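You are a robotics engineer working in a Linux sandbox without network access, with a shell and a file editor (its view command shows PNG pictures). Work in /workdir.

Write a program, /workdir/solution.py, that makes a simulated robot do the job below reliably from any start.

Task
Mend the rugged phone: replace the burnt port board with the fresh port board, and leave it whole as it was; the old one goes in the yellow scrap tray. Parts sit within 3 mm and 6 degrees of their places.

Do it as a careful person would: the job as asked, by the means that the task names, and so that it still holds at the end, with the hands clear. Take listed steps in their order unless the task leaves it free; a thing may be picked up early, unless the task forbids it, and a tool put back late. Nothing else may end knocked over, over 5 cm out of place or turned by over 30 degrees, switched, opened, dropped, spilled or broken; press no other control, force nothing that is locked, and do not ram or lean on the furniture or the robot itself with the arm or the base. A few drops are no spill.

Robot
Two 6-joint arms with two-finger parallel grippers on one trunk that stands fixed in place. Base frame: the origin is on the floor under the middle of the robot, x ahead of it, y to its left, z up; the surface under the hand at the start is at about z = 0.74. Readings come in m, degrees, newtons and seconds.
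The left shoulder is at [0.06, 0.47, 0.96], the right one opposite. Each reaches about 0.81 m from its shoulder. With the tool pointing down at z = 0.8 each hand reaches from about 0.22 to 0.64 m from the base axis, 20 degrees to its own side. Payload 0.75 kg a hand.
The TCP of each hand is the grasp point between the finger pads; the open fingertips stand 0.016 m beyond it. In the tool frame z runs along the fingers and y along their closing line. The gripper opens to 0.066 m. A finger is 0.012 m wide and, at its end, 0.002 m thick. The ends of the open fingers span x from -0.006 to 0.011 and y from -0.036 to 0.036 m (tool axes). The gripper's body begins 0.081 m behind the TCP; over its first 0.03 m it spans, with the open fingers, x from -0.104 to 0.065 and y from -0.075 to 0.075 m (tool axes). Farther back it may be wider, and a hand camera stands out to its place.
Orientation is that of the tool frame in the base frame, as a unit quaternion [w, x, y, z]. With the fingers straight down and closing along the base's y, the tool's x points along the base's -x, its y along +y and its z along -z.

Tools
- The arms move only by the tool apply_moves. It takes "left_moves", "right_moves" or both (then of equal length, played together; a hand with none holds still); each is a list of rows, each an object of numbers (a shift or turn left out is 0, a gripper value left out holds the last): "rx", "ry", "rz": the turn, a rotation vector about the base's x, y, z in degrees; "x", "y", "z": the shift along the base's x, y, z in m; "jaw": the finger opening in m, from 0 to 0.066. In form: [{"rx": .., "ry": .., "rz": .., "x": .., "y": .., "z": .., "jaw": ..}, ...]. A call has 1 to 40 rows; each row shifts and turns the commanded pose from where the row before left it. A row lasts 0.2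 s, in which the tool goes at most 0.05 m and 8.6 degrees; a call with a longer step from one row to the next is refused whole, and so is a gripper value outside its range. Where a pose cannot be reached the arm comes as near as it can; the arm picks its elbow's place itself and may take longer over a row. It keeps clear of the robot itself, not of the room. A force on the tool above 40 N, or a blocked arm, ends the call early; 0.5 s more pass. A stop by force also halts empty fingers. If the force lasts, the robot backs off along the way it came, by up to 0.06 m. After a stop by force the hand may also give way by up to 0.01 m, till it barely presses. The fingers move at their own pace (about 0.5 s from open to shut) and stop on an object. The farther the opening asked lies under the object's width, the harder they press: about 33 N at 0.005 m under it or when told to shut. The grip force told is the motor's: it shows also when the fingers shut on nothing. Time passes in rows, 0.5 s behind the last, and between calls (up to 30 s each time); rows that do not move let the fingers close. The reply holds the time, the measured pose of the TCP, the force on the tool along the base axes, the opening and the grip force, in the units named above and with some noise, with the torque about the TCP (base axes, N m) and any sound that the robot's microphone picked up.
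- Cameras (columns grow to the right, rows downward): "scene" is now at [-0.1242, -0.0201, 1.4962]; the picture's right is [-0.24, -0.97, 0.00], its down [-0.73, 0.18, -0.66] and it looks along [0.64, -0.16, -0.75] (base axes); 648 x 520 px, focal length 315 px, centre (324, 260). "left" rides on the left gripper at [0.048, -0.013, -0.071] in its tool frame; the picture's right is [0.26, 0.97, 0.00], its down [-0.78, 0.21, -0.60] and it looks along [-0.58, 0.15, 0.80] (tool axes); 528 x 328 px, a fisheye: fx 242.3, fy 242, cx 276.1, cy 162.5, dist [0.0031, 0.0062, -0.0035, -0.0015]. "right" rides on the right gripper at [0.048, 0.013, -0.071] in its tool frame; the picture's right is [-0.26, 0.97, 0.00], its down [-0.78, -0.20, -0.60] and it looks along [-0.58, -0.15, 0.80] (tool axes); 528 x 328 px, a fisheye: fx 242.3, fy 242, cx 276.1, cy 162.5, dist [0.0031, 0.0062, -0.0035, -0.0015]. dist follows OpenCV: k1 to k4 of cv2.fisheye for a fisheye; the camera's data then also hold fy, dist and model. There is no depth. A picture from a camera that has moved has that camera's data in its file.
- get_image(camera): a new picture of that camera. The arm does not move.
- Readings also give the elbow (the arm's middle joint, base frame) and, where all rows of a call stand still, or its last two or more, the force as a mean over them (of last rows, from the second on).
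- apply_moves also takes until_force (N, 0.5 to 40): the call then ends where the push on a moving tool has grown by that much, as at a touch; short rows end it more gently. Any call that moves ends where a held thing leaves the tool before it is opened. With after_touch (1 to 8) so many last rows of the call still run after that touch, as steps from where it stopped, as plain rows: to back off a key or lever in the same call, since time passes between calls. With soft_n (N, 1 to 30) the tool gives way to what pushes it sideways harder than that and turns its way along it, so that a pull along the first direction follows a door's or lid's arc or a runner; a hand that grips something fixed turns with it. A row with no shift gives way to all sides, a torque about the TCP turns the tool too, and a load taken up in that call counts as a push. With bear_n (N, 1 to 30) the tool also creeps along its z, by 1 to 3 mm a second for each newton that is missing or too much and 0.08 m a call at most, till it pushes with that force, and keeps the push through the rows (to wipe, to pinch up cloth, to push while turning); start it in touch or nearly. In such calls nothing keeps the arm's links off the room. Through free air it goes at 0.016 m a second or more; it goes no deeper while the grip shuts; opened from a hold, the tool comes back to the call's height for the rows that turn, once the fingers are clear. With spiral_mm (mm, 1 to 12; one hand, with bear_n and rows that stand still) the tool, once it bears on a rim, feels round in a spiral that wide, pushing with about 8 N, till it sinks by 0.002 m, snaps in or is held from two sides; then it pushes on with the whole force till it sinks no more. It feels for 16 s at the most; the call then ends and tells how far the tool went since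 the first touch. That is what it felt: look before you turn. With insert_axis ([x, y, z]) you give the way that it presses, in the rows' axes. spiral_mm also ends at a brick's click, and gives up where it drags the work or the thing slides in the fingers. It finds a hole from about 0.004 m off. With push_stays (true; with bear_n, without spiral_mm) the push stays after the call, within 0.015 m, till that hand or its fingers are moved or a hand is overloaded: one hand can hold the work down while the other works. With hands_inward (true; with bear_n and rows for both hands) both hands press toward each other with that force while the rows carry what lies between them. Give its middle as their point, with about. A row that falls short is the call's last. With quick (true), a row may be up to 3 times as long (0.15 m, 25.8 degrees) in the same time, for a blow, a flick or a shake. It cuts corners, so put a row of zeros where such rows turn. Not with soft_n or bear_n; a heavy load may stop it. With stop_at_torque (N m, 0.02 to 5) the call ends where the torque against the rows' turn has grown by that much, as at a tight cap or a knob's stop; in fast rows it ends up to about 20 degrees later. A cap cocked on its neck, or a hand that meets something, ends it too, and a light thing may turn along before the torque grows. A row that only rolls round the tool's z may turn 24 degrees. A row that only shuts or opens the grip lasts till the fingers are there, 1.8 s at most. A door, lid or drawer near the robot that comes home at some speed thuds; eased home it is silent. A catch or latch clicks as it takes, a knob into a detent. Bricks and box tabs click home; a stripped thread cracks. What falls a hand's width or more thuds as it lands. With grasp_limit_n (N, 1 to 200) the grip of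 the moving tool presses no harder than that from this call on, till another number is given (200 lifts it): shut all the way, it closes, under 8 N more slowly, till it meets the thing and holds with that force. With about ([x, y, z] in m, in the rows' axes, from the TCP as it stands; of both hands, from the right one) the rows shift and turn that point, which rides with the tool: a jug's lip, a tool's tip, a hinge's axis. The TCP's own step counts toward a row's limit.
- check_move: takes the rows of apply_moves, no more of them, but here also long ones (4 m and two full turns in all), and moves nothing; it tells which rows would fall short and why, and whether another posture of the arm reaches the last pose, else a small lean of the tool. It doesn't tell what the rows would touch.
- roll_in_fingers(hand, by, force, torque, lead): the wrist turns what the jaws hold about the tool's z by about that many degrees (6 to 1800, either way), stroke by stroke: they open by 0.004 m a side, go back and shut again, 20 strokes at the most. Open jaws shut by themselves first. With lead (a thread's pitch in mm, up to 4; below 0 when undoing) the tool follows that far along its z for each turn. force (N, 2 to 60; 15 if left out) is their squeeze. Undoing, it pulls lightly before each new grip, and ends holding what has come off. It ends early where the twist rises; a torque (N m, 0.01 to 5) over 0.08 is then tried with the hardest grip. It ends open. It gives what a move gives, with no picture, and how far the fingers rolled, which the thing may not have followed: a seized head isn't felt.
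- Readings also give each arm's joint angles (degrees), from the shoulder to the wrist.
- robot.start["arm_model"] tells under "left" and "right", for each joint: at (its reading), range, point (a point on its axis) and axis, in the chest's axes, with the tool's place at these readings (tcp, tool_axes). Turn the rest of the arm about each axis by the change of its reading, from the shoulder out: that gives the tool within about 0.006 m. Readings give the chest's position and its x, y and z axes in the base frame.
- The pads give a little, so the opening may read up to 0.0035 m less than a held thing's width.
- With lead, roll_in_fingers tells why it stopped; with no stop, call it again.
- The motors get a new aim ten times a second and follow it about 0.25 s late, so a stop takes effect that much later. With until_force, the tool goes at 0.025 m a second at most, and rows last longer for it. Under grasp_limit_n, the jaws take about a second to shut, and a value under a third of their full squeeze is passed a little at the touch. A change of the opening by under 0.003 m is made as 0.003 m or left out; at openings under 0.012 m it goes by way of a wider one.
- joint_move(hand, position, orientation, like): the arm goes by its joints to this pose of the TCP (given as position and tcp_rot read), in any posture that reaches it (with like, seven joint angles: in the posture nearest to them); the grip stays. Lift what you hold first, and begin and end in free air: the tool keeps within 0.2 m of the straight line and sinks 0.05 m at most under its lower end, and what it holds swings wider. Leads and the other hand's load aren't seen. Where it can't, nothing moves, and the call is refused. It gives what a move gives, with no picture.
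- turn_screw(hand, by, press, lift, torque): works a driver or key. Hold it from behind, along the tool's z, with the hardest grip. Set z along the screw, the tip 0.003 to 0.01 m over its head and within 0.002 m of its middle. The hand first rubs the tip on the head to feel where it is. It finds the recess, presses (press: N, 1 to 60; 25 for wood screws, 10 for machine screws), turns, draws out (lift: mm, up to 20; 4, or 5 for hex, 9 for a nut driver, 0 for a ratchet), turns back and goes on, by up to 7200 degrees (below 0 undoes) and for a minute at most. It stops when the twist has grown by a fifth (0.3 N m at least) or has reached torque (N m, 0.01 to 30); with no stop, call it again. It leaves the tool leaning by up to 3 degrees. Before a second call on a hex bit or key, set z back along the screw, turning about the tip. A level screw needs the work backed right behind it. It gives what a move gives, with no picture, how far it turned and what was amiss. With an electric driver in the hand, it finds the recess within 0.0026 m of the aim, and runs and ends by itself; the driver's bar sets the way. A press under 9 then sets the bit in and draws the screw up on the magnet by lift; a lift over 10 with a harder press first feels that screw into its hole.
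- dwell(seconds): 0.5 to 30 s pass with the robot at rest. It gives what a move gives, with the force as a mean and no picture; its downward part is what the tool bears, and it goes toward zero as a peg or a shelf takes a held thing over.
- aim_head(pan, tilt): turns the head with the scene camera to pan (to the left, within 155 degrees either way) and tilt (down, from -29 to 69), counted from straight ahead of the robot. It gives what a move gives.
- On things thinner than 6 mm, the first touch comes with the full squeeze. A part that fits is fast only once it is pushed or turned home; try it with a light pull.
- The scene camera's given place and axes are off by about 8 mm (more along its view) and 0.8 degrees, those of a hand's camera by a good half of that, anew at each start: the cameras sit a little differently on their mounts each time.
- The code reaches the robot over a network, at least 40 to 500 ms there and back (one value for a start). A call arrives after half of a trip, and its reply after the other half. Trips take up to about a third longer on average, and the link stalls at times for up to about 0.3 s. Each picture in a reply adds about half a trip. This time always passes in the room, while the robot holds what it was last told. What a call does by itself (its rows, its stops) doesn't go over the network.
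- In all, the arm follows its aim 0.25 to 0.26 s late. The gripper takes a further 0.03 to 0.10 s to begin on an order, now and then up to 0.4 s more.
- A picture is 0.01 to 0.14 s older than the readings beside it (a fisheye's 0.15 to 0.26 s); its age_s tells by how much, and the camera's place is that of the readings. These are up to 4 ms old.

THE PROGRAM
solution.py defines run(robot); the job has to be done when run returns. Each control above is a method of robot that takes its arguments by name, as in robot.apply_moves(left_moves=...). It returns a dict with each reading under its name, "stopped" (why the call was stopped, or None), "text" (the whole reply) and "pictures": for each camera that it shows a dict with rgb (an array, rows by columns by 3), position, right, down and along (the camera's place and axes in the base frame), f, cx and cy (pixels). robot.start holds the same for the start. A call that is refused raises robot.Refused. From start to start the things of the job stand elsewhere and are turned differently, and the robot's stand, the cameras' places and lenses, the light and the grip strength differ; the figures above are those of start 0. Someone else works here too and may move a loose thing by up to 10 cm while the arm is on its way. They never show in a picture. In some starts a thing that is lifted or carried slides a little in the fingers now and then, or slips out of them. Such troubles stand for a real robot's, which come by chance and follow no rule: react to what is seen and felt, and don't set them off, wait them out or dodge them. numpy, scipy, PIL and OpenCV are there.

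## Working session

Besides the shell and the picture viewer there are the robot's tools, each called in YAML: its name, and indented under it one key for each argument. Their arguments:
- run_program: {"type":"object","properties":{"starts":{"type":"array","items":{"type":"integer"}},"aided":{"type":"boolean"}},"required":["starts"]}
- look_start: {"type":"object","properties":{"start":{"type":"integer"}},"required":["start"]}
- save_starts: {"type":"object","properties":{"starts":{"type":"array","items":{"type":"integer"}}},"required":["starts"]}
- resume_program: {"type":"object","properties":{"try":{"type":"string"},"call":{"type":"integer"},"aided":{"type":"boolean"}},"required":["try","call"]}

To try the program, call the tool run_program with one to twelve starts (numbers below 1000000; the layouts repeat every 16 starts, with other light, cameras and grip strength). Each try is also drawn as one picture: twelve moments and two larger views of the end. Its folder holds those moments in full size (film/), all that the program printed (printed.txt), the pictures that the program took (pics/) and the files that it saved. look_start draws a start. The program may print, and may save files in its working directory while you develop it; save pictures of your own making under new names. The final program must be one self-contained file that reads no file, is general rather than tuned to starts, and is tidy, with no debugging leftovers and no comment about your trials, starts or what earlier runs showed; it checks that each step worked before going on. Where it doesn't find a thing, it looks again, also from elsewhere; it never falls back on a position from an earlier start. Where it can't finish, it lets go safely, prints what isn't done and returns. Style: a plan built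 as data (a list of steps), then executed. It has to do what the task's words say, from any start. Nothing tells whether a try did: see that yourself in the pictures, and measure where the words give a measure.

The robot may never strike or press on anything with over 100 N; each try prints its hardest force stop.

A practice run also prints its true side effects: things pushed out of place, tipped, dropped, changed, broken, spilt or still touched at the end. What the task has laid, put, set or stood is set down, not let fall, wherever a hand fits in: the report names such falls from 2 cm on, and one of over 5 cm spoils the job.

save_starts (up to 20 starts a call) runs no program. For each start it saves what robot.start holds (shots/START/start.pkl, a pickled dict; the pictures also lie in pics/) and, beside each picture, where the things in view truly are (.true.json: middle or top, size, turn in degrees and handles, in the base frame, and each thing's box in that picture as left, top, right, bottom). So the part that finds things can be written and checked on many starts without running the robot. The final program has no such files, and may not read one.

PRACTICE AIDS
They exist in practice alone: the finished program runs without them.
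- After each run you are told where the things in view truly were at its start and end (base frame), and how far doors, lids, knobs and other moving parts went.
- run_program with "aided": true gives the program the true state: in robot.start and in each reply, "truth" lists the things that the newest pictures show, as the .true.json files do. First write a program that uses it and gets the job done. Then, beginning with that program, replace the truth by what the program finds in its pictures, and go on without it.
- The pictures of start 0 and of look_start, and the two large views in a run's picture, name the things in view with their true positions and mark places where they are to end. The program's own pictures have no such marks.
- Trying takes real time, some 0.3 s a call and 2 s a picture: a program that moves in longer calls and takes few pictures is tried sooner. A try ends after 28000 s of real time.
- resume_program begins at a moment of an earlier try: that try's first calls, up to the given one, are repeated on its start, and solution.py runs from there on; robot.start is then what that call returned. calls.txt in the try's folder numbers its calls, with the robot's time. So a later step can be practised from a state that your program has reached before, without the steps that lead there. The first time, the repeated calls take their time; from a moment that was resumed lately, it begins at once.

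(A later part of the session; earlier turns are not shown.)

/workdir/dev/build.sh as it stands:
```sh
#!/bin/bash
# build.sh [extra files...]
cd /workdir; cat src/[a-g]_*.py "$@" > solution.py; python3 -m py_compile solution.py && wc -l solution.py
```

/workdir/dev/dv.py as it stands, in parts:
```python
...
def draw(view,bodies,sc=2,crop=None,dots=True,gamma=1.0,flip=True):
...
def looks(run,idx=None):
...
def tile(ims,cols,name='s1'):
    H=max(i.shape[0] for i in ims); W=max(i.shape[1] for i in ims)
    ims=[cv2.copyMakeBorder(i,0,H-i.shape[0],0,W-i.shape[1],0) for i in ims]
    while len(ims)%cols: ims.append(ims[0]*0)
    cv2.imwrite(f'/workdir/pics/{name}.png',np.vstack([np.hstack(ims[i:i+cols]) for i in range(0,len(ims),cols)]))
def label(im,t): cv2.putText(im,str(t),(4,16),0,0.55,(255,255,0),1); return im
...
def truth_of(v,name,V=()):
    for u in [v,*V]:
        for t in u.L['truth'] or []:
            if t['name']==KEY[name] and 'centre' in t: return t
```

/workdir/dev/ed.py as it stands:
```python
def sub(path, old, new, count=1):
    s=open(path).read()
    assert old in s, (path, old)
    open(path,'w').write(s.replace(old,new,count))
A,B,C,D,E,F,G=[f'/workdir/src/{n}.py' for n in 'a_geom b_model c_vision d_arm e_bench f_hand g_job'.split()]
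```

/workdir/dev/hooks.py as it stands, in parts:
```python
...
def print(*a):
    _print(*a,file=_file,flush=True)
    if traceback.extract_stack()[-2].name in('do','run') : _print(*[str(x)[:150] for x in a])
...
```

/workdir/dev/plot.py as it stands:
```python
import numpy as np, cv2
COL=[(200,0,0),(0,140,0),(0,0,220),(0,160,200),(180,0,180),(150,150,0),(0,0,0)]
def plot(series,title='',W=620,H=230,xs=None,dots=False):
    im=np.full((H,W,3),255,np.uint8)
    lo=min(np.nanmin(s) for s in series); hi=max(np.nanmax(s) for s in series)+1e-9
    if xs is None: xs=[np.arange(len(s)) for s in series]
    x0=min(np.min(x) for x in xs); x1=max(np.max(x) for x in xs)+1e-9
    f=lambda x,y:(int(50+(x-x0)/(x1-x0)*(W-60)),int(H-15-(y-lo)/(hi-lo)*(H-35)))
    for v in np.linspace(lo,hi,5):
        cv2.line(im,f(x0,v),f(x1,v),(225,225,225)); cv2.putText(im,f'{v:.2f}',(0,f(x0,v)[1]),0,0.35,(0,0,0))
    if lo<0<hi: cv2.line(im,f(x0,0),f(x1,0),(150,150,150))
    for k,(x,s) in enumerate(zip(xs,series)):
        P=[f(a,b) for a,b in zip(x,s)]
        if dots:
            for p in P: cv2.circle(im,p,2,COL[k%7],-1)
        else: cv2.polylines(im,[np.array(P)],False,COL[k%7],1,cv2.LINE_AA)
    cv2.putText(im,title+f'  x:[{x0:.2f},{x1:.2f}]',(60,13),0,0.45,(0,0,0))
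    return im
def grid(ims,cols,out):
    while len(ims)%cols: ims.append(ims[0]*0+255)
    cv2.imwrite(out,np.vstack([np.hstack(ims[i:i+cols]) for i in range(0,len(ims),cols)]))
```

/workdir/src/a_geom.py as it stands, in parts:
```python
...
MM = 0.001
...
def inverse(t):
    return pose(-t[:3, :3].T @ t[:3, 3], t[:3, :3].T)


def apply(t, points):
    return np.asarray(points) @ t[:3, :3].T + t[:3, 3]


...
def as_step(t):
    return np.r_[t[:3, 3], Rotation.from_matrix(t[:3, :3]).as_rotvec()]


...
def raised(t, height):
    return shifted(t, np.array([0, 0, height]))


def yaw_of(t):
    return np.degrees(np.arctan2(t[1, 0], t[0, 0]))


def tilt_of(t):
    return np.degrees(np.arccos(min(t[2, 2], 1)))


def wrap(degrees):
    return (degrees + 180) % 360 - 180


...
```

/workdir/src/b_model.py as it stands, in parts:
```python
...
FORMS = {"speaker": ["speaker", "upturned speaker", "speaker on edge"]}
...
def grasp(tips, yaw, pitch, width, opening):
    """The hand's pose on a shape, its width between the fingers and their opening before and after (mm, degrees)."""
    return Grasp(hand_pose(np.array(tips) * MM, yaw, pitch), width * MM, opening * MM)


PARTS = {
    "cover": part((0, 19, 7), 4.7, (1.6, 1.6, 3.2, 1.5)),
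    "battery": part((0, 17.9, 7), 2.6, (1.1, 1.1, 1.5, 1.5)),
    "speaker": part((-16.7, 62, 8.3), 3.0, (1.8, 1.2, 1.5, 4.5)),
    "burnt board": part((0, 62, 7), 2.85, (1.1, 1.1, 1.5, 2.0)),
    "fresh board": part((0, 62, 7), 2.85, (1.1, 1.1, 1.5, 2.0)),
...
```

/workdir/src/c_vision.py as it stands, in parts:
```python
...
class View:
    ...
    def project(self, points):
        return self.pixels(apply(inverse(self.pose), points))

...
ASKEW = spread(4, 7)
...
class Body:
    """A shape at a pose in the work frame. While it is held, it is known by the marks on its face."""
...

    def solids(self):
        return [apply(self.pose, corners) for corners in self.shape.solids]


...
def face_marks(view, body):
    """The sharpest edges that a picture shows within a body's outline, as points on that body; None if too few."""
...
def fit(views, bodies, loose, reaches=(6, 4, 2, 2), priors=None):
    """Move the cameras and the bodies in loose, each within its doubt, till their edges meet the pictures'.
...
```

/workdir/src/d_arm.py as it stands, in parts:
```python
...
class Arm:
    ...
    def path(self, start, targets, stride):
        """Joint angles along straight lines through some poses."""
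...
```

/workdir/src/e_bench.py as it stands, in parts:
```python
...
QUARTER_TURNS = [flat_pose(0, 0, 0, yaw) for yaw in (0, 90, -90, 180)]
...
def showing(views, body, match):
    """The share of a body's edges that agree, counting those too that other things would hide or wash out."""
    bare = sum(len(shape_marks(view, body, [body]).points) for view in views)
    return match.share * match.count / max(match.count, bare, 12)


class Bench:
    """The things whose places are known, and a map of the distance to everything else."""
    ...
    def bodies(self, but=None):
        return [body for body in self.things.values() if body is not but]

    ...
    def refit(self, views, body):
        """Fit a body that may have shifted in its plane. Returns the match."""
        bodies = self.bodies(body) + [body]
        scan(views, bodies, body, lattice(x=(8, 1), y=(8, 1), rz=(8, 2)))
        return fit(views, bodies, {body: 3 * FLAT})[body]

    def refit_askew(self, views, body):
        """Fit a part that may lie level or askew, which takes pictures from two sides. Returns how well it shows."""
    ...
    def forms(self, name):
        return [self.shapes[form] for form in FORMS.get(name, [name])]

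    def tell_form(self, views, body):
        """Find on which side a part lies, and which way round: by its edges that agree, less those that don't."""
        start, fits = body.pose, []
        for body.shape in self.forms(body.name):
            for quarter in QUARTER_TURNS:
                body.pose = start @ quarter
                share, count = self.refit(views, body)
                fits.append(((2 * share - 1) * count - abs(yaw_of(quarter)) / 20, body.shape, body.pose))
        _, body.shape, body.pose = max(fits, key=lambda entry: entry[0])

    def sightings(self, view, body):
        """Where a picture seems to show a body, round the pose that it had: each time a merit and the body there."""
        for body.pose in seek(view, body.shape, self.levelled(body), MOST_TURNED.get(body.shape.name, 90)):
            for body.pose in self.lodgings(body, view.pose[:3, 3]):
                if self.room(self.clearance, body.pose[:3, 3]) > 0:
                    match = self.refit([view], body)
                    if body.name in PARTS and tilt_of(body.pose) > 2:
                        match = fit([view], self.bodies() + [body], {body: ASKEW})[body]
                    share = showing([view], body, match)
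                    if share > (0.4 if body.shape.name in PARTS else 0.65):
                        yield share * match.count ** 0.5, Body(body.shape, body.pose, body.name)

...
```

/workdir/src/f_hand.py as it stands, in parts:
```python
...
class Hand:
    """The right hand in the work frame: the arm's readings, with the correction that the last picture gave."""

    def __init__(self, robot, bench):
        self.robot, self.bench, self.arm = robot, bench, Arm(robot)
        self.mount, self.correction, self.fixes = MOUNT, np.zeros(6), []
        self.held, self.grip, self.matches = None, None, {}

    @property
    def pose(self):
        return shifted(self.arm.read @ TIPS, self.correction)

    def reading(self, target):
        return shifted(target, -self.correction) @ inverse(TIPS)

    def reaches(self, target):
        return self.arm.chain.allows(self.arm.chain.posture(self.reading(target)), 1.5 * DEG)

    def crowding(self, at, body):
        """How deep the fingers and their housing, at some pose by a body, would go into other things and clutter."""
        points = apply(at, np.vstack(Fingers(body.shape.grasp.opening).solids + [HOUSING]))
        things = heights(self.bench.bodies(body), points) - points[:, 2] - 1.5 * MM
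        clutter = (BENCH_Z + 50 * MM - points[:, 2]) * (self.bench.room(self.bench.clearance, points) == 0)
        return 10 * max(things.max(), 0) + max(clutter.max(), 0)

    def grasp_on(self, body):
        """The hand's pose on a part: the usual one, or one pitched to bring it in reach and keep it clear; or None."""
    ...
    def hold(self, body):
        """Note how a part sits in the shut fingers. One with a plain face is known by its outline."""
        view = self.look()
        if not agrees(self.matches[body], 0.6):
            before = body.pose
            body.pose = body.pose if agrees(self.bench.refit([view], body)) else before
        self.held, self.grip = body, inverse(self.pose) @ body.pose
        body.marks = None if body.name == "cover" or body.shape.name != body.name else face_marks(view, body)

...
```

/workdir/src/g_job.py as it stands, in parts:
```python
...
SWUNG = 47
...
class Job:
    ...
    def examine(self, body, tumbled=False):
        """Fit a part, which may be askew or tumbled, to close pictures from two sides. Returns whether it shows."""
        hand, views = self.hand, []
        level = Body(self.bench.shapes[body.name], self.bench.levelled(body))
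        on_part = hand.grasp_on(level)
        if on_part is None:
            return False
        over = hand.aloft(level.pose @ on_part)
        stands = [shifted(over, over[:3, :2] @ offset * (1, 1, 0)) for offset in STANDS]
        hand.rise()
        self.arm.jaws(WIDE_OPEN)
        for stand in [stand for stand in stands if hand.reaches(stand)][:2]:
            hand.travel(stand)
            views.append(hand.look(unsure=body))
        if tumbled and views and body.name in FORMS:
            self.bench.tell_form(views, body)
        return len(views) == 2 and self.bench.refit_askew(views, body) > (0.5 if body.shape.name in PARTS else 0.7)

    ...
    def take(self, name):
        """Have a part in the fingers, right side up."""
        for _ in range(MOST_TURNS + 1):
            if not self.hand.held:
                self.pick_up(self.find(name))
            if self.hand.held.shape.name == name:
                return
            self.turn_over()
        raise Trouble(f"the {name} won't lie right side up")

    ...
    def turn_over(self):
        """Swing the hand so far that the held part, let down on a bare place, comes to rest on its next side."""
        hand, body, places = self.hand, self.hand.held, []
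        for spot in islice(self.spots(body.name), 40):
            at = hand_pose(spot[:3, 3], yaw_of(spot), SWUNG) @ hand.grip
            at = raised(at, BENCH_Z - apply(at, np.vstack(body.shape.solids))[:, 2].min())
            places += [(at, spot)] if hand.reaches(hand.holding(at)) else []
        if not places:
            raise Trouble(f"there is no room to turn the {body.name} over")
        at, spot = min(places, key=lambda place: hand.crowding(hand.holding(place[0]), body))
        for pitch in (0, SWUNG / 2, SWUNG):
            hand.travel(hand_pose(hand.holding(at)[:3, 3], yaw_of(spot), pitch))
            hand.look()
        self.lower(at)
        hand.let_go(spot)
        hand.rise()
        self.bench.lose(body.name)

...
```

```bash
cd /workdir && cat > /tmp/e.py <<'E'
exec(open('/workdir/dev/ed.py').read())
sub(G,'for pitch in (0, SWUNG / 2, SWUNG):','for pitch in np.linspace(SWUNG / 4, SWUNG, 3):')
E
python3 /tmp/e.py; cat > dev/t_grasp.py <<'E'
exec(open('/workdir/dev/dv.py').read())
import collections, os
start=pickle.load(open('/workdir/shots/0/start.pkl','rb'))
class R: pass
tally=collections.Counter(); costs=collections.defaultdict(list)
shapes=Bench().shapes
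for p in sorted(glob.glob('/workdir/runs/0[3-9]*/looks.pkl')):
    run=p.split('/')[-2]
    if int(run[:3])<int(sys.argv[1]): continue
    D=pickle.load(open(p,'rb')); Ls=D['looks']
    r=R(); r.start=dict(start,arm_model=D['model'])
    b=Bench.__new__(Bench); b.shapes=shapes; b.clearance=D['clearance']; h=Hand(r,b)
    for i,L in enumerate(Ls):
        if L['tag']!='hold': continue
        nxt=[l['held'] for l in Ls[i+1:i+2]]
        if not nxt or not nxt[0]: continue
        name=nxt[0]; L0=Ls[i-4]
        b.middle=L['middle']; b.things={n:Body(shapes[d if isinstance(d,str) else n],at,n) for n,(at,d) in L0['things'].items()}
        if name not in b.things: continue
        h.correction=L0['correction']; body=b.things[name]
        t=time.process_time(); at=h.grasp_on(body); t=time.process_time()-t
        if at is None: print(run,i,name,'none'); continue
        d=round(np.degrees(np.linalg.norm(as_step(inverse(body.shape.grasp.pose)@at)[3:])))
        c=h.crowding(body.pose@body.shape.grasp.pose,body)/MM; costs[body.shape.name].append(c)
        tally[body.shape.name,d]+=1
        if d: print(run,i,body.shape.name,'dev',d,'usual cost %.0f'%c,'now %.0f'%(h.crowding(body.pose@at,body)/MM),'reach',all(h.reaches(body.pose@raised(body.shape.grasp.pose,z)) for z in (0,.045)),(body.pose[:3,3]/MM).round(),round(yaw_of(body.pose)),'tilt',round(tilt_of(body.pose)),'%.2fs'%t)
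print(tally)
for k,v in costs.items(): print(k,np.percentile(v,[50,90,100]).round(1))
E
python3 dev/t_grasp.py 40 2>&1 | tail -50 | cut -c1-200
```

```text
046_start5 72 burnt board dev 10 usual cost 73 now 50 reach True [ 371. -182.  744.] 1 tilt 0 0.03s
048_start12 111 speaker dev 30 usual cost 33 now 0 reach False [469.  28. 740.] 48 tilt 0 0.04s
048_start13 17 cover dev 30 usual cost 0 now 0 reach False [ 564. -194.  755.] 10 tilt 23 0.06s
048_start8 17 cover dev 20 usual cost 0 now 0 reach False [ 552. -179.  755.] 2 tilt 23 0.04s
048_start9 75 burnt board dev 10 usual cost 0 now 0 reach False [486. -62. 759.] -4 tilt 14 0.03s
049_start55 82 cover dev 10 usual cost 0 now 0 reach False [ 604. -262.  740.] -30 tilt 0 0.03s
052_start2 80 upturned speaker dev 90 usual cost 32 now 0 reach False [294.  -7. 740.] 46 tilt 0 0.09s
052_start2 144 upturned speaker dev 90 usual cost 32 now 6 reach False [309.  24. 740.] 2 tilt 0 0.10s
052_start7 57 upturned speaker dev 90 usual cost 32 now 0 reach False [404. -53. 740.] 60 tilt 0 0.10s
052_start7 69 upturned speaker dev 90 usual cost 32 now 0 reach False [423. -51. 740.] 3 tilt 0 0.12s
052_start7 156 upturned speaker dev 180 usual cost 34 now 6 reach False [451.  15. 740.] 30 tilt 0 0.11s
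Counter({('speaker', 0): 85, ('cover', 0): 79, ('battery', 0): 67, ('fresh board', 0): 29, ('burnt board', 0): 24, ('speaker on edge', 0): 6, ('upturned speaker', 90): 4, ('burnt board', 10): 2, ('spe
cover [0. 0. 0.]
battery [0. 0. 0.]
speaker [ 0.   0.  32.9]
burnt board [ 0.   0.  72.8]
fresh board [0. 0. 0.]
speaker on edge [0. 0. 0.]
upturned speaker [32.4 33.3 33.9]
```

```bash
cd /workdir && cat dev/t_loc.py; sed -n '/^def truth_of/,$p' dev/dv.py
```

```text
import sys; sys.path.insert(0,'dev')
from dv import *
from multiprocessing import Pool
def err(v,name,at,V):
    tr=truth_of(v,name,V[v.i:v.i+3]); ph=[t for u in V for t in u.L['truth'] or [] if t['name']=='rugged phone'][0]
    if not tr: return None
    c=np.vstack(SH[name].solids); c=(c.max(0)+c.min(0))/2
    local=inverse(v.bench.things['phone'].pose)@at
    d=(apply(local,c)+(*ph['centre'][:2],0.75)-tr['centre'])/MM
    return np.r_[d,wrap(yaw_of(local)-tr['yaw']+180),tilt_of(at)-tr['tilt']].round(0),tr['tilt']
def replay(run):
    V=looks(run); out=[]
    for name in PARTS:
      lastgood=None
      for v in V:
        if name in v.L['things']:
            if v.L['tag']!='examine': lastgood=v.L['things'][name][0]
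            continue
        if v.L['tag']!='find' or lastgood is None: continue
        last=v.L['last_seen'].get(name)
        if last is None: continue
        if len(last)==2: last=flat_pose(*last,BENCH_Z,yaw_of(lastgood))
        tr=truth_of(v,name,V[v.i:v.i+1])
        if not tr: continue
        ok=v.bench.locate(v,name,last); e=ok and err(v,name,v.bench.things[name].pose,V)
        good=bool(e) and (abs(e[0])<(5,5,6,8,12)).all()
        out.append((good,f"{v.tag} {name} {e and e[0]} tilt {tr['tilt']}"))
    return out
def exam(run):
    V=looks(run); out=[]
    for u,v in zip(V,V[1:]):
        if u.L['tag']==v.L['tag']=='examine' and not (out and out[-1][0]==u.i):
            L=open(f'runs/{run}/log.txt').read().split(f' L{v.i} examine')[1]; name=L.split('refit_askew ')[1].split(' 0.')[0].split(' 1.')[0]
            b=v.bench; body=b.things[name]; share=b.refit_askew([u,v],body); e=err(v,name,body.pose,V)
            out.append((v.i,name,share,e,run))
    return out
if __name__=='__main__':
    runs=sorted(f[5:-10] for p in sys.argv[2:] for f in glob.glob(f'runs/{p}*/looks.pkl'))
    with Pool(2) as P: R=sum(P.map(replay if sys.argv[1]=='loc' else exam,runs),[])
    if sys.argv[1]=='loc':
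        print(sum(g for g,_ in R),'of',len(R)); [print(t) for g,t in R if not g]
    else:
        for n in PARTS:
            good=[r for r in R if r[1]==n and r[3] and (abs(r[3][0])<(2.5,2.5,2.5,5,4.5)).all()]
            print(n,len(good),np.sort([r[2] for r in good])[:5].round(2))
            for r in R:
                if r[1]==n and not any(r is g for g in good): print('    ',r[4],r[0],round(r[2],2),r[3])
def truth_of(v,name,V=()):
    for u in [v,*V]:
        for t in u.L['truth'] or []:
            if t['name']==KEY[name] and 'centre' in t: return t
```

```bash
cd /workdir && cat > dev/t_form.py <<'E'
import sys; sys.path.insert(0,'dev')
from dv import *
from multiprocessing import Pool
def exam(run):
    V=looks(run); out=[]; log=open(f'runs/{run}/log.txt').read(); last=-1
    for u,v in zip(V,V[1:]):
        if u.L['tag']==v.L['tag']=='examine' and last!=u.i:
            last=v.i
            L=log.split(f' L{v.i} examine')[1]; name=L.split('refit_askew ')[1].split(' 0.')[0].split(' 1.')[0]
            if name!='speaker': continue
            tr=truth_of(v,name,V[u.i:v.i+2])
            if not tr: continue
            b=v.bench; body=b.things[name]; b.tell_form([u,v],body); share=b.refit_askew([u,v],body)
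            out.append((run,v.i,body.shape.name,round(share,2),tr['tilt'],tr['centre'][2],round(wrap(2*(yaw_of(body.pose)-tr['yaw']))/2)))
    return out
if __name__=='__main__':
    runs=sorted(f[5:-10] for p in sys.argv[1:] for f in glob.glob(f'runs/{p}*/looks.pkl'))
    with Pool(2) as P: R=sum(P.map(exam,runs),[])
    want=lambda t: 'speaker' if t<50 else 'speaker on edge' if t<130 else 'upturned speaker'
    good=[r for r in R if r[2]==want(r[4])]
    for f in FORMS['speaker']: print(f,sorted(r[3] for r in good if r[2]==f)[:12],len([r for r in good if r[2]==f]), sorted(r[6] for r in good if r[2]==f and abs(r[6])>8))
    for r in R:
        if r not in good: print(r)
E
time python3 dev/t_form.py 044 046 047 048 049 052 2>&1 | tail -20 | cut -c1-250; time python3 dev/t_loc.py loc 046 047 048 049 052 2>&1 | tail -30 | cut -c1-160
```

```text
speaker [np.float64(0.63), np.float64(0.64), np.float64(0.64), np.float64(0.66), np.float64(0.67), np.float64(0.68), np.float64(0.68), np.float64(0.68), np.float64(0.69), np.float64(0.69), np.float64(0.69), np.float64(0.7)] 43 []
upturned speaker [np.float64(0.44), np.float64(0.51), np.float64(0.65), np.float64(0.65), np.float64(0.69), np.float64(0.75), np.float64(0.85), np.float64(0.86), np.float64(0.89), np.float64(0.96), np.float64(0.99), np.float64(1.0)] 16 [59, 87, 88, 8
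speaker on edge [np.float64(0.32), np.float64(0.47), np.float64(0.58), np.float64(0.93), np.float64(1.0), np.float64(1.0), np.float64(1.0), np.float64(1.0), np.float64(1.0)] 9 [-90, -89, -22, 75, 85, 89, 90, 90, 90]
('047_start8', 33, 'speaker on edge', np.float64(0.3), 0, 0.744, -6)
('048_start10', 94, 'speaker on edge', np.float64(0.51), 180, 0.744, -71)
('048_start10', 97, 'speaker on edge', np.float64(0.52), 180, 0.744, -85)
('048_start12', 127, 'upturned speaker', np.float64(0.74), 9, 0.764, -3)
('052_start7', 148, 'speaker on edge', np.float64(0.74), 180, 0.744, -21)
048_start10 L112 find speaker [  29.    8.    5. -178. -151.] tilt 180
048_start10 L115 find speaker [  24.   -4.    7.   97. -180.] tilt 180
048_start10 L118 find speaker [   0.    0.    0.  179. -180.] tilt 180
048_start10 L121 find speaker [   1.   -0.    0. -179. -180.] tilt 180
048_start10 L124 find speaker [  -1.    1.    2. -175. -170.] tilt 180
048_start10 L130 find speaker [  26. -136.   12.  175. -171.] tilt 180
048_start10 L133 find speaker [  39.   -6.    7. -176. -163.] tilt 180
048_start10 L136 find speaker [ -24.    7.   -1.  170. -156.] tilt 180
048_start12 L59 find burnt board [  1.   0.  -2.  -1. -14.] tilt 14
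052_start2 L41 find speaker [ -1.   0.  -6.  94. -90.] tilt 90
052_start2 L53 find speaker [  0.   0.   0. -74.   0.] tilt 0
052_start2 L73 find speaker [  -1.    1.    0.  177. -180.] tilt 180
052_start2 L85 find speaker [ -1.   1.  -6.  89. -90.] tilt 90
052_start2 L97 find speaker [ 1.  0.  0. 91.  0.] tilt 0
052_start2 L117 find speaker [   0.    0.    0. -179.    0.] tilt 0
052_start2 L137 find speaker [  -1.    1.    0.   -5. -180.] tilt 180
052_start2 L149 find speaker [ 52.  24.  18. -77. -45.] tilt 90
052_start2 L161 find speaker [  0.   2.   0. -83.   0.] tilt 0
052_start2 L181 find speaker [   5.   -1.   -6. -177.  -90.] tilt 90
052_start2 L197 find speaker [  -0.   -0.    0. -101.    0.] tilt 0
052_start7 L41 find speaker [   0.   -0.    0. -178. -180.] tilt 180
052_start7 L46 find speaker [  -0.   -1.    0.  174. -180.] tilt 180
052_start7 L62 find speaker [  -0.    0.    0.   -5. -180.] tilt 180
052_start7 L74 find speaker [ -0.  -0.  -6. -90. -90.] tilt 90
052_start7 L86 find speaker [  0.   1.   0. -89.   0.] tilt 0
052_start7 L146 find speaker [  28.  -85.   24.  150. -133.] tilt 180
052_start7 L149 find speaker [  -0.   -1.    0.   91. -180.] tilt 180
052_start7 L161 find speaker [ -0.   0.  -6. -91. -90.] tilt 90
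052_start7 L164 find speaker [ -0.  -1.  -6. -89. -90.] tilt 90
052_start7 L176 find speaker [ -0.  -0.   0. -92.   0.] tilt 0
real	1m54.328s
user	3m8.006s
sys	0m3.030s

real	4m7.493s
user	6m41.798s
sys	0m3.123s
```

```bash
cd /workdir && cat > /tmp/v.py <<'E'
exec(open('/workdir/dev/dv.py').read())
ims=[]
for run,i in [('048_start12',127),('047_start8',33),('052_start7',148),('048_start10',94)]:
    u,v=looks(run,[i-1,i]); b=v.bench; body=b.things['speaker']; start=body.pose; print(run,body.shape.name,(start[:3,3]/MM).round(),round(tilt_of(start)),truth_of(v,'speaker',[u]))
    for body.shape in b.forms('speaker'):
        r=[]
        for q in QUARTER_TURNS:
            body.pose=start@q; m=b.refit([u,v],body); r.append(f'{m.share:.2f}/{m.count}={(2*m.share-1)*m.count:.0f}')
        print('  ',body.shape.name,r)
    body.pose=start; b.tell_form([u,v],body)
    for w in (u,v):
        p=w.project(start[:3,3]); p=np.clip(p,(60,50),(468,278))
        w.bench=b
        ims.append(label(draw(w,[body],sc=3.2,crop=(p[0]-60,p[1]-50,p[0]+60,p[1]+50)),w.tag))
tile(ims,4)
E
python3 /tmp/v.py | cut -c1-200
```

```text
048_start12 speaker [477. -79. 758.] 0 {'name': 'speaker module', 'centre': [0.484, -0.072, 0.764], 'size': [0.022, 0.02, 0.008], 'yaw': -179.0, 'tilt': 9, 'foot_top_z': [0.758, 0.769]}
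   speaker ['0.59/176=30', '0.51/167=5', '0.51/167=5', '0.59/176=30']
   upturned speaker ['0.71/93=39', '0.61/90=20', '0.61/90=20', '0.71/93=39']
   speaker on edge ['0.77/57=31', '0.23/75=-41', '0.52/56=2', '0.33/97=-33']
047_start8 speaker [ 416. -116.  740.] 0 {'name': 'speaker module', 'centre': [0.388, -0.139, 0.744], 'size': [0.022, 0.02, 0.008], 'yaw': -173.0, 'tilt': 0, 'foot_top_z': [0.74, 0.748]}
   speaker ['0.16/177=-121', '0.16/178=-122', '0.16/178=-122', '0.16/177=-121']
   upturned speaker ['0.13/97=-71', '0.19/88=-54', '0.19/88=-54', '0.13/97=-71']
   speaker on edge ['0.28/60=-26', '0.06/78=-68', '0.05/92=-82', '0.23/109=-59']
052_start7 upturned speaker [500. -77. 758.] 0 {'name': 'speaker module', 'centre': [0.437, 0.018, 0.744], 'size': [0.022, 0.02, 0.008], 'yaw': 119.0, 'tilt': 180, 'foot_top_z': [0.74, 0.748]}
   speaker ['0.26/171=-81', '0.36/129=-35', '0.36/129=-35', '0.26/171=-81']
   upturned speaker ['0.44/85=-11', '0.33/82=-28', '0.33/82=-28', '0.44/85=-11']
   speaker on edge ['0.57/58=8', '0.50/46=0', '0.61/72=16', '0.39/96=-22']
048_start10 speaker [479. -68. 763.] 9 {'name': 'speaker module', 'centre': [0.416, -0.075, 0.744], 'size': [0.022, 0.02, 0.008], 'yaw': -7.0, 'tilt': 180, 'foot_top_z': [0.74, 0.748]}
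   speaker ['0.36/166=-48', '0.25/173=-85', '0.25/173=-85', '0.36/166=-48']
   upturned speaker ['0.25/89=-45', '0.20/95=-57', '0.20/95=-57', '0.25/89=-45']
   speaker on edge ['0.30/60=-24', '0.42/74=-12', '0.44/55=-7', '0.33/108=-36']
```

View /workdir/pics/s1.png

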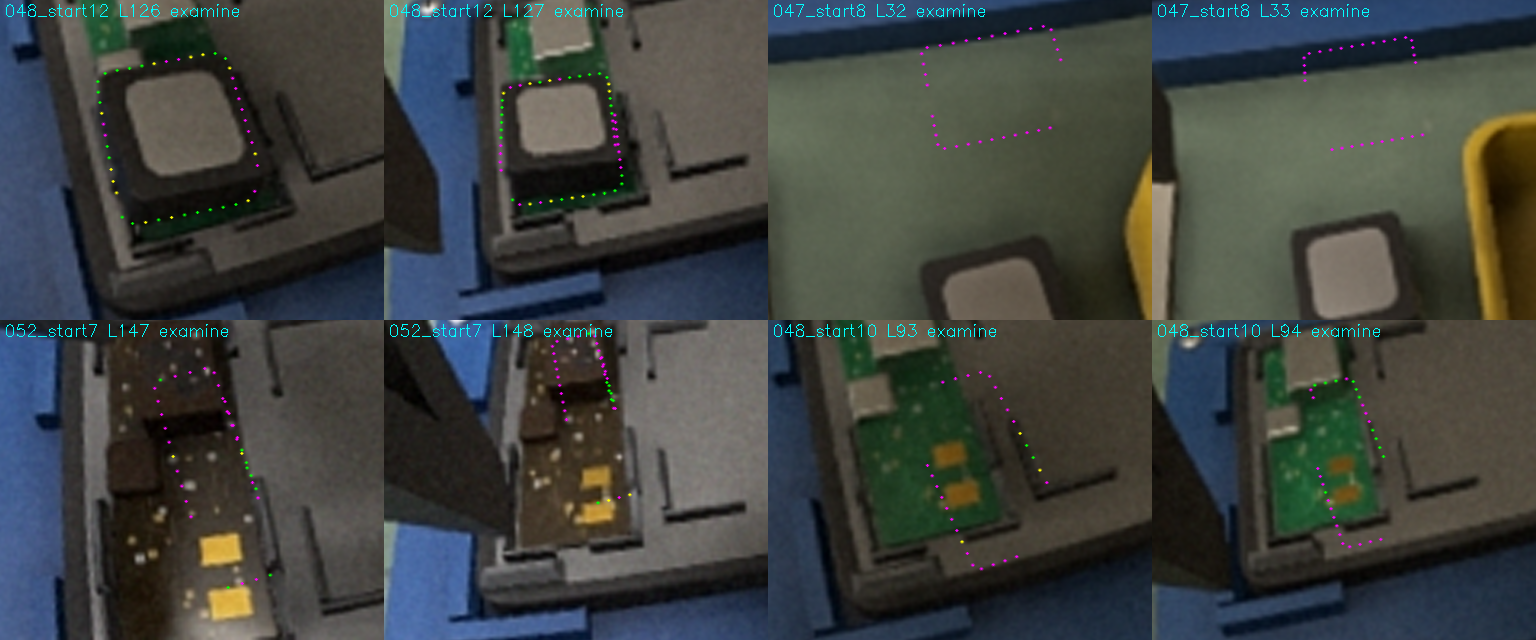

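```bash
cd /workdir && cat > dev/t_form.py <<'E'
import sys; sys.path.insert(0,'dev')
from dv import *
from multiprocessing import Pool
def exam(run):
    V=looks(run); out=[]; log=open(f'runs/{run}/log.txt').read(); last=-1
    ph=[t for u in V for t in u.L['truth'] or [] if t['name']=='rugged phone']
    for u,v in zip(V,V[1:]):
        if u.L['tag']==v.L['tag']=='examine' and last!=u.i:
            last=v.i
            L=log.split(f' L{v.i} examine')[1]; name=L.split('refit_askew ')[1].split(' 0.')[0].split(' 1.')[0]
            if name!='speaker': continue
            tr=truth_of(v,name,V[u.i:v.i+2])
            if not tr: continue
            b=v.bench; body=b.things[name]; start=body.pose; res=[]
            d=np.linalg.norm((apply(inverse(b.things['phone'].pose),start[:3,3])[:2]+ph[0]['centre'][:2]-tr['centre'][:2]))/MM
            for body.shape in b.forms(name):
                r=[]
                for q in QUARTER_TURNS:
                    body.pose=start@q; m=b.refit([u,v],body); s=showing([u,v],body,m); m2=fit([u,v],b.bodies(),{body:ASKEW})[body]
                    r.append(((2*m2.share-1)*m2.count,(2*m.share-1)*m.count,s,showing([u,v],body,m2)))
                res.append(np.max(r,0))
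            out.append((tr['tilt'],round(d),run,v.i,tr['centre'][2],res))
    return out
if __name__=='__main__':
    runs=sorted(f[5:-10] for p in sys.argv[1:] for f in glob.glob(f'runs/{p}*/looks.pkl'))
    with Pool(2) as P: R=sum(P.map(exam,runs),[])
    for r in sorted(R,key=lambda r:(r[1]>9,r[:4])):
        res=np.array(r[5])
        if r[0]<50 and r[1]<=9 and res[0,0]>res[1:,0].max()+35: continue
        print(*r[:5],' | '.join('%4.0f %4.0f %.2f %.2f'%tuple(x) for x in res))
E
time python3 dev/t_form.py 044 046 047 048 049 052 2>&1 | tail -60 | cut -c1-150
```

```text
0 0 046_start2 103 0.762   60   58 0.64 0.65 |   43   40 0.65 0.65 |    6    8 0.45 0.43
0 0 047_start8 86 0.762   82   75 0.69 0.72 |   49   44 0.67 0.68 |    3   -3 0.34 0.38
0 0 048_start14 87 0.762   80   71 0.69 0.74 |   56    8 0.50 0.80 |   13   19 0.53 0.47
0 0 048_start8 111 0.762   85   94 0.76 0.72 |   64   33 0.60 0.79 |    4    6 0.41 0.39
0 0 049_start56 65 0.762   85   72 0.69 0.73 |   50   22 0.61 0.76 |   19   -3 0.39 0.55
0 0 049_start58 66 0.762   82   78 0.72 0.73 |   66   50 0.71 0.86 |   23    3 0.46 0.65
0 0 049_start61 66 0.762   80   78 0.70 0.70 |   78   37 0.61 0.85 |   11   10 0.52 0.52
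0 0 049_start62 71 0.762   93   84 0.71 0.74 |   80   33 0.67 0.93 |   18    8 0.46 0.50
0 1 048_start13 123 0.762   90   74 0.71 0.76 |   56   48 0.71 0.75 |   20   11 0.52 0.63
0 1 048_start14 41 0.762   62   55 0.66 0.68 |   38   14 0.53 0.58 |   12   14 0.52 0.45
0 1 049_start48 65 0.762   77   72 0.67 0.68 |   72   62 0.81 0.82 |   16   16 0.47 0.45
0 1 049_start54 65 0.762   77   82 0.70 0.68 |   68   29 0.61 0.81 |   13   11 0.43 0.45
0 1 049_start59 67 0.762   98  101 0.77 0.76 |   67   58 0.79 0.83 |   17   22 0.62 0.52
0 1 049_start60 66 0.762   79   79 0.72 0.72 |   44   36 0.68 0.68 |   11    6 0.43 0.44
90 0 052_start2 151 0.75  -50  -44 0.38 0.36 |   42   41 0.72 0.72 |   60   60 1.00 1.00
90 0 052_start7 76 0.75  -40  -36 0.38 0.39 |   46   46 0.76 0.76 |   56   56 1.00 1.00
90 0 052_start7 166 0.75  -36  -34 0.40 0.40 |   46   46 0.76 0.76 |   56   56 1.00 1.00
90 1 052_start2 43 0.75  -23  -76 0.29 0.44 |   42   36 0.70 0.72 |  108  108 1.00 1.00
90 1 052_start2 87 0.75  -44  -44 0.38 0.38 |   50   52 0.77 0.76 |   60   56 0.93 1.00
90 1 052_start2 183 0.75  -33  -48 0.36 0.40 |   36   42 0.74 0.70 |  108  104 1.00 1.00
180 0 052_start7 64 0.744   53   51 0.64 0.65 |   95   95 0.99 0.99 |   26    6 0.55 0.73
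180 1 048_start10 100 0.744   55   46 0.64 0.66 |   88   88 1.00 1.00 |   22    6 0.55 0.68
180 1 048_start10 111 0.762  -10  -25 0.43 0.44 |   65   58 0.82 0.87 |   13   15 0.55 0.53
180 1 048_start10 120 0.762  -18  -27 0.42 0.43 |   56   60 0.81 0.77 |   11   17 0.60 0.58
180 1 048_start10 123 0.762  -34  -30 0.41 0.40 |   69   64 0.84 0.82 |   23   11 0.58 0.55
180 1 052_start7 43 0.744   47   40 0.62 0.63 |   97   97 1.00 1.00 |   18    2 0.52 0.66
180 1 052_start7 48 0.744   37   35 0.59 0.60 |   84   85 0.99 0.98 |   13   13 0.61 0.61
180 1 052_start7 151 0.744   58   58 0.66 0.66 |   96   96 1.00 1.00 |   30   20 0.67 0.75
180 2 052_start2 75 0.744   52   50 0.64 0.65 |   97   97 1.00 1.00 |   22    3 0.53 0.68
180 3 052_start2 139 0.744   54   54 0.65 0.65 |   96   96 1.00 1.00 |   22   21 0.68 0.68
180 5 048_start10 117 0.762  -10  -25 0.42 0.43 |   60   62 0.82 0.80 |   19    8 0.55 0.60
0 31 047_start8 33 0.744 -117 -121 0.16 0.17 |  -54  -54 0.19 0.19 |  -26  -26 0.28 0.28
90 73 052_start7 163 0.75  -19  -48 0.34 0.43 |    1    1 0.51 0.51 |   33   17 0.55 0.65
90 110 047_start11 53 0.768  -36  -39 0.24 0.25 |   -6   -2 0.49 0.47 |   24   22 0.47 0.55
90 120 047_start11 50 0.768  -50  -72 0.24 0.18 |   20   -7 0.46 0.47 |   -2   -2 0.20 0.20
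180 26 048_start10 114 0.762    4  -26 0.43 0.45 |   22   12 0.57 0.62 |   -5  -19 0.34 0.47
180 26 048_start10 126 0.762    4  -30 0.41 0.46 |   26   30 0.66 0.64 |   -4   -5 0.45 0.45
180 30 048_start10 135 0.762   -9  -10 0.47 0.47 |  -10   -4 0.48 0.45 |  -16  -17 0.35 0.35
180 56 048_start10 97 0.744  -48  -69 0.27 0.29 |    9    1 0.51 0.55 |   18    7 0.48 0.53
180 63 048_start10 94 0.744  -31  -48 0.34 0.36 |  -41  -45 0.25 0.28 |   -9   -7 0.41 0.43
180 104 052_start7 148 0.744  -31  -35 0.31 0.36 |   -6  -11 0.41 0.35 |   14   16 0.61 0.60
180 112 048_start10 129 0.762  -13  -78 0.19 0.46 |   21   10 0.48 0.55 |    3    2 0.43 0.42
180 231 048_start10 132 0.762  -14  -20 0.33 0.32 |   17   14 0.58 0.60 |   16    7 0.45 0.57
real	1m48.676s
user	2m53.765s
sys	0m2.116s
```

```bash
cd /workdir && cat > /tmp/e.py <<'E'
exec(open('/workdir/dev/ed.py').read())
sub(E,'''        """Find on which side a part lies, and which way round: by its edges that agree, less those that don't."""
        start, fits = body.pose, []
        for body.shape in self.forms(body.name):
            for quarter in QUARTER_TURNS:
                body.pose = start @ quarter
                share, count = self.refit(views, body)
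                fits.append(((2 * share - 1) * count - abs(yaw_of(quarter)) / 20, body.shape, body.pose))
''','''        """Find on which side a part lies, and which way round. If in doubt, it lies upright and as it did."""
        start, fits = body.pose, []
        for body.shape in self.forms(body.name):
            for quarter in QUARTER_TURNS:
                body.pose = start @ quarter
                share, count = self.refit(views, body)
                merit = (3 * share - 2) * count + 65 * body.upright - abs(yaw_of(quarter)) / 15
                fits.append((merit, body.shape, body.pose))
''')
sub(E,'(0.4 if body.shape.name in PARTS else 0.65)','(0.4 if body.upright and body.name in PARTS else 0.65)')
sub(C,'''    def solids(self):
        return [apply(self.pose''','''    @property
    def upright(self):
        return self.shape.name == self.name

    def solids(self):
        return [apply(self.pose''')
sub(F,'body.marks = None if body.name == "cover" or body.shape.name != body.name else face_marks(view, body)','body.marks = face_marks(view, body) if body.upright and body.name != "cover" else None')
sub(G,'(0.5 if body.shape.name in PARTS else 0.7)','(0.5 if body.upright else 0.77)')
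sub(G,'if self.hand.held.shape.name == name:','if self.hand.held.upright:')
E
python3 /tmp/e.py; dev/build.sh dev/hooks.py dev/tumble.py; grep -n "seat\|level" dev/tumble.py | head
```

```text
1712 solution.py
```

run_program:
  starts: [2,5,11]
  aided: true

```text
start 2: the program ran to its end; ended at 416 s after 306 calls; force stops 0; side effects: none; picture: runs/053_start2/film.png
truly, at the start (base frame, m): fresh port board middle [0.354, -0.047, 0.756], turned -153.0 degrees; orange back cover middle [0.5, -0.116, 0.768], turned 180.0 degrees; yellow scrap tray top [0.357, -0.163, 0.744], turned -176.0 degrees; leaflet middle [0.527, -0.493, 0.873], turned -174.0 degrees; board rest middle [0.354, -0.047, 0.746], turned -153.0 degrees; yellow scrap tray middle [0.357, -0.163, 0.752], turned -176.0 degrees; rugged phone middle [0.5, -0.135, 0.759], turned 180.0 degrees
truly, at the end (base frame, m): fresh port board middle [0.354, -0.047, 0.756], turned -153.0 degrees; speaker module middle [0.323, -0.336, 0.744], turned 5.0 degrees; large battery middle [0.39, -0.276, 0.745], turned 180.0 degrees; orange back cover middle [0.503, -0.291, 0.751], turned 90.0 degrees; burnt port board middle [0.5, -0.074, 0.761], turned -180.0 degrees; yellow scrap tray top [0.356, -0.167, 0.744], turned -177.0 degrees; yellow scrap tray middle [0.356, -0.167, 0.752], turned -177.0 degrees; leaflet middle [0.527, -0.493, 0.873], turned -174.0 degrees; rugged phone middle [0.5, -0.135, 0.759], turned -180.0 degrees; board rest middle [0.354, -0.047, 0.746], turned -153.0 degrees
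tilts [90, 0] ok True ([0.416, -0.091, 0.744], 0.0, 0) 111
take the speaker out: something holds the hand back
take the speaker out: something holds the hand back
take the speaker out: something holds the hand back
take the speaker out: something holds the hand back
take the speaker out: something holds the hand back
tilts [180] ok False ([0.323, -0.336, 0.744], 5.0, 180) 64

start 5: the program ran to its end; ended at 634 s after 416 calls; force stops 0; side effects: none; picture: runs/053_start5/film.png
truly, at the start (base frame, m): fresh port board middle [0.331, -0.048, 0.756], turned -148.0 degrees; orange back cover middle [0.5, -0.116, 0.768], turned 180.0 degrees; yellow scrap tray top [0.35, -0.205, 0.744], turned -180.0 degrees; leaflet middle [0.522, -0.489, 0.873], turned -179.0 degrees; yellow scrap tray middle [0.35, -0.205, 0.752], turned -180.0 degrees; rugged phone middle [0.5, -0.135, 0.759], turned 180.0 degrees; board rest middle [0.331, -0.048, 0.746], turned -148.0 degrees
truly, at the end (base frame, m): fresh port board middle [0.331, -0.048, 0.756], turned -148.0 degrees; speaker module middle [0.482, -0.074, 0.762], turned 180.0 degrees; large battery middle [0.476, -0.285, 0.745], turned 105.0 degrees; orange back cover middle [0.605, -0.256, 0.751], turned 150.0 degrees; burnt port board middle [0.5, -0.073, 0.761], turned -180.0 degrees; yellow scrap tray top [0.35, -0.205, 0.744], turned -180.0 degrees; rugged phone middle [0.5, -0.135, 0.759], turned 180.0 degrees; board rest middle [0.331, -0.048, 0.746], turned -148.0 degrees; yellow scrap tray middle [0.35, -0.205, 0.752], turned -180.0 degrees; yellow plug middle [0.822, -0.133, 0.745], turned -180.0 degrees; leaflet middle [0.522, -0.489, 0.873], turned -179.0 degrees; yellow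 lead middle [0.85, -0.042, 0.743]; yellow plug middle [0.878, -0.133, 0.745], turned 180.0 degrees
tilts [0] ok True ([0.415, -0.076, 0.744], -180.0, 0) 54
tilts [0] ok True ([0.415, -0.077, 0.744], -180.0, 0) 52
tumble failed a pose is out of reach
tilts [] ok True ([0.405, -0.05, 0.744], -172.0, 0) 15
tumble failed a pose is out of reach
take the speaker out: the speaker isn't where it was
tilts [0] ok True ([0.413, -0.074, 0.744], -180.0, 0) 88
tilts [0, 0] ok True ([0.482, -0.074, 0.762], 180.0, 0) 58

start 11: the program ran to its end; ended at 983 s after 599 calls; force stops 0; side effects: none; picture: runs/053_start11/film.png
truly, at the start (base frame, m): fresh port board middle [0.323, -0.102, 0.756], turned 168.0 degrees; orange back cover middle [0.5, -0.116, 0.768], turned 180.0 degrees; yellow scrap tray top [0.35, -0.205, 0.744], turned -180.0 degrees; leaflet middle [0.501, -0.423, 0.873], turned 165.0 degrees; board rest middle [0.323, -0.102, 0.746], turned 168.0 degrees; yellow scrap tray middle [0.35, -0.205, 0.752], turned -180.0 degrees; rugged phone middle [0.5, -0.135, 0.759], turned 180.0 degrees
truly, at the end (base frame, m): fresh port board middle [0.323, -0.102, 0.756], turned 168.0 degrees; speaker module middle [0.483, -0.073, 0.762], turned -180.0 degrees; large battery middle [0.6, -0.241, 0.745], turned 180.0 degrees; orange back cover middle [0.376, -0.021, 0.751], turned 77.0 degrees; burnt port board middle [0.5, -0.073, 0.761], turned 180.0 degrees; yellow scrap tray top [0.35, -0.205, 0.744], turned -180.0 degrees; rugged phone middle [0.5, -0.135, 0.759], turned -180.0 degrees; board rest middle [0.323, -0.102, 0.746], turned 168.0 degrees; yellow scrap tray middle [0.35, -0.205, 0.752], turned -180.0 degrees;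 leaflet middle [0.501, -0.423, 0.873], turned 165.0 degrees; yellow plug middle [0.822, -0.133, 0.745], turned -180.0 degrees; yellow lead middle [0.85, -0.042, 0.743]; yellow plug middle [0.878, -0.133, 0.745], turned 180.0 degrees
tilts [0] ok True ([0.415, -0.105, 0.744], 180.0, 0) 56
tilts [180, 180, 90, 0, 0] ok True ([0.415, -0.104, 0.744], 0.0, 0) 277
tumble failed a pose is out of reach
take the speaker out: the speaker isn't where it was
tilts [0] ok True ([0.416, -0.099, 0.744], 0.0, 0) 80
tilts [0] ok True ([0.415, -0.098, 0.744], -1.0, 0) 54
tilts [90, 90, 0, 0] ok True ([0.483, -0.073, 0.762], -180.0, 0) 149
```

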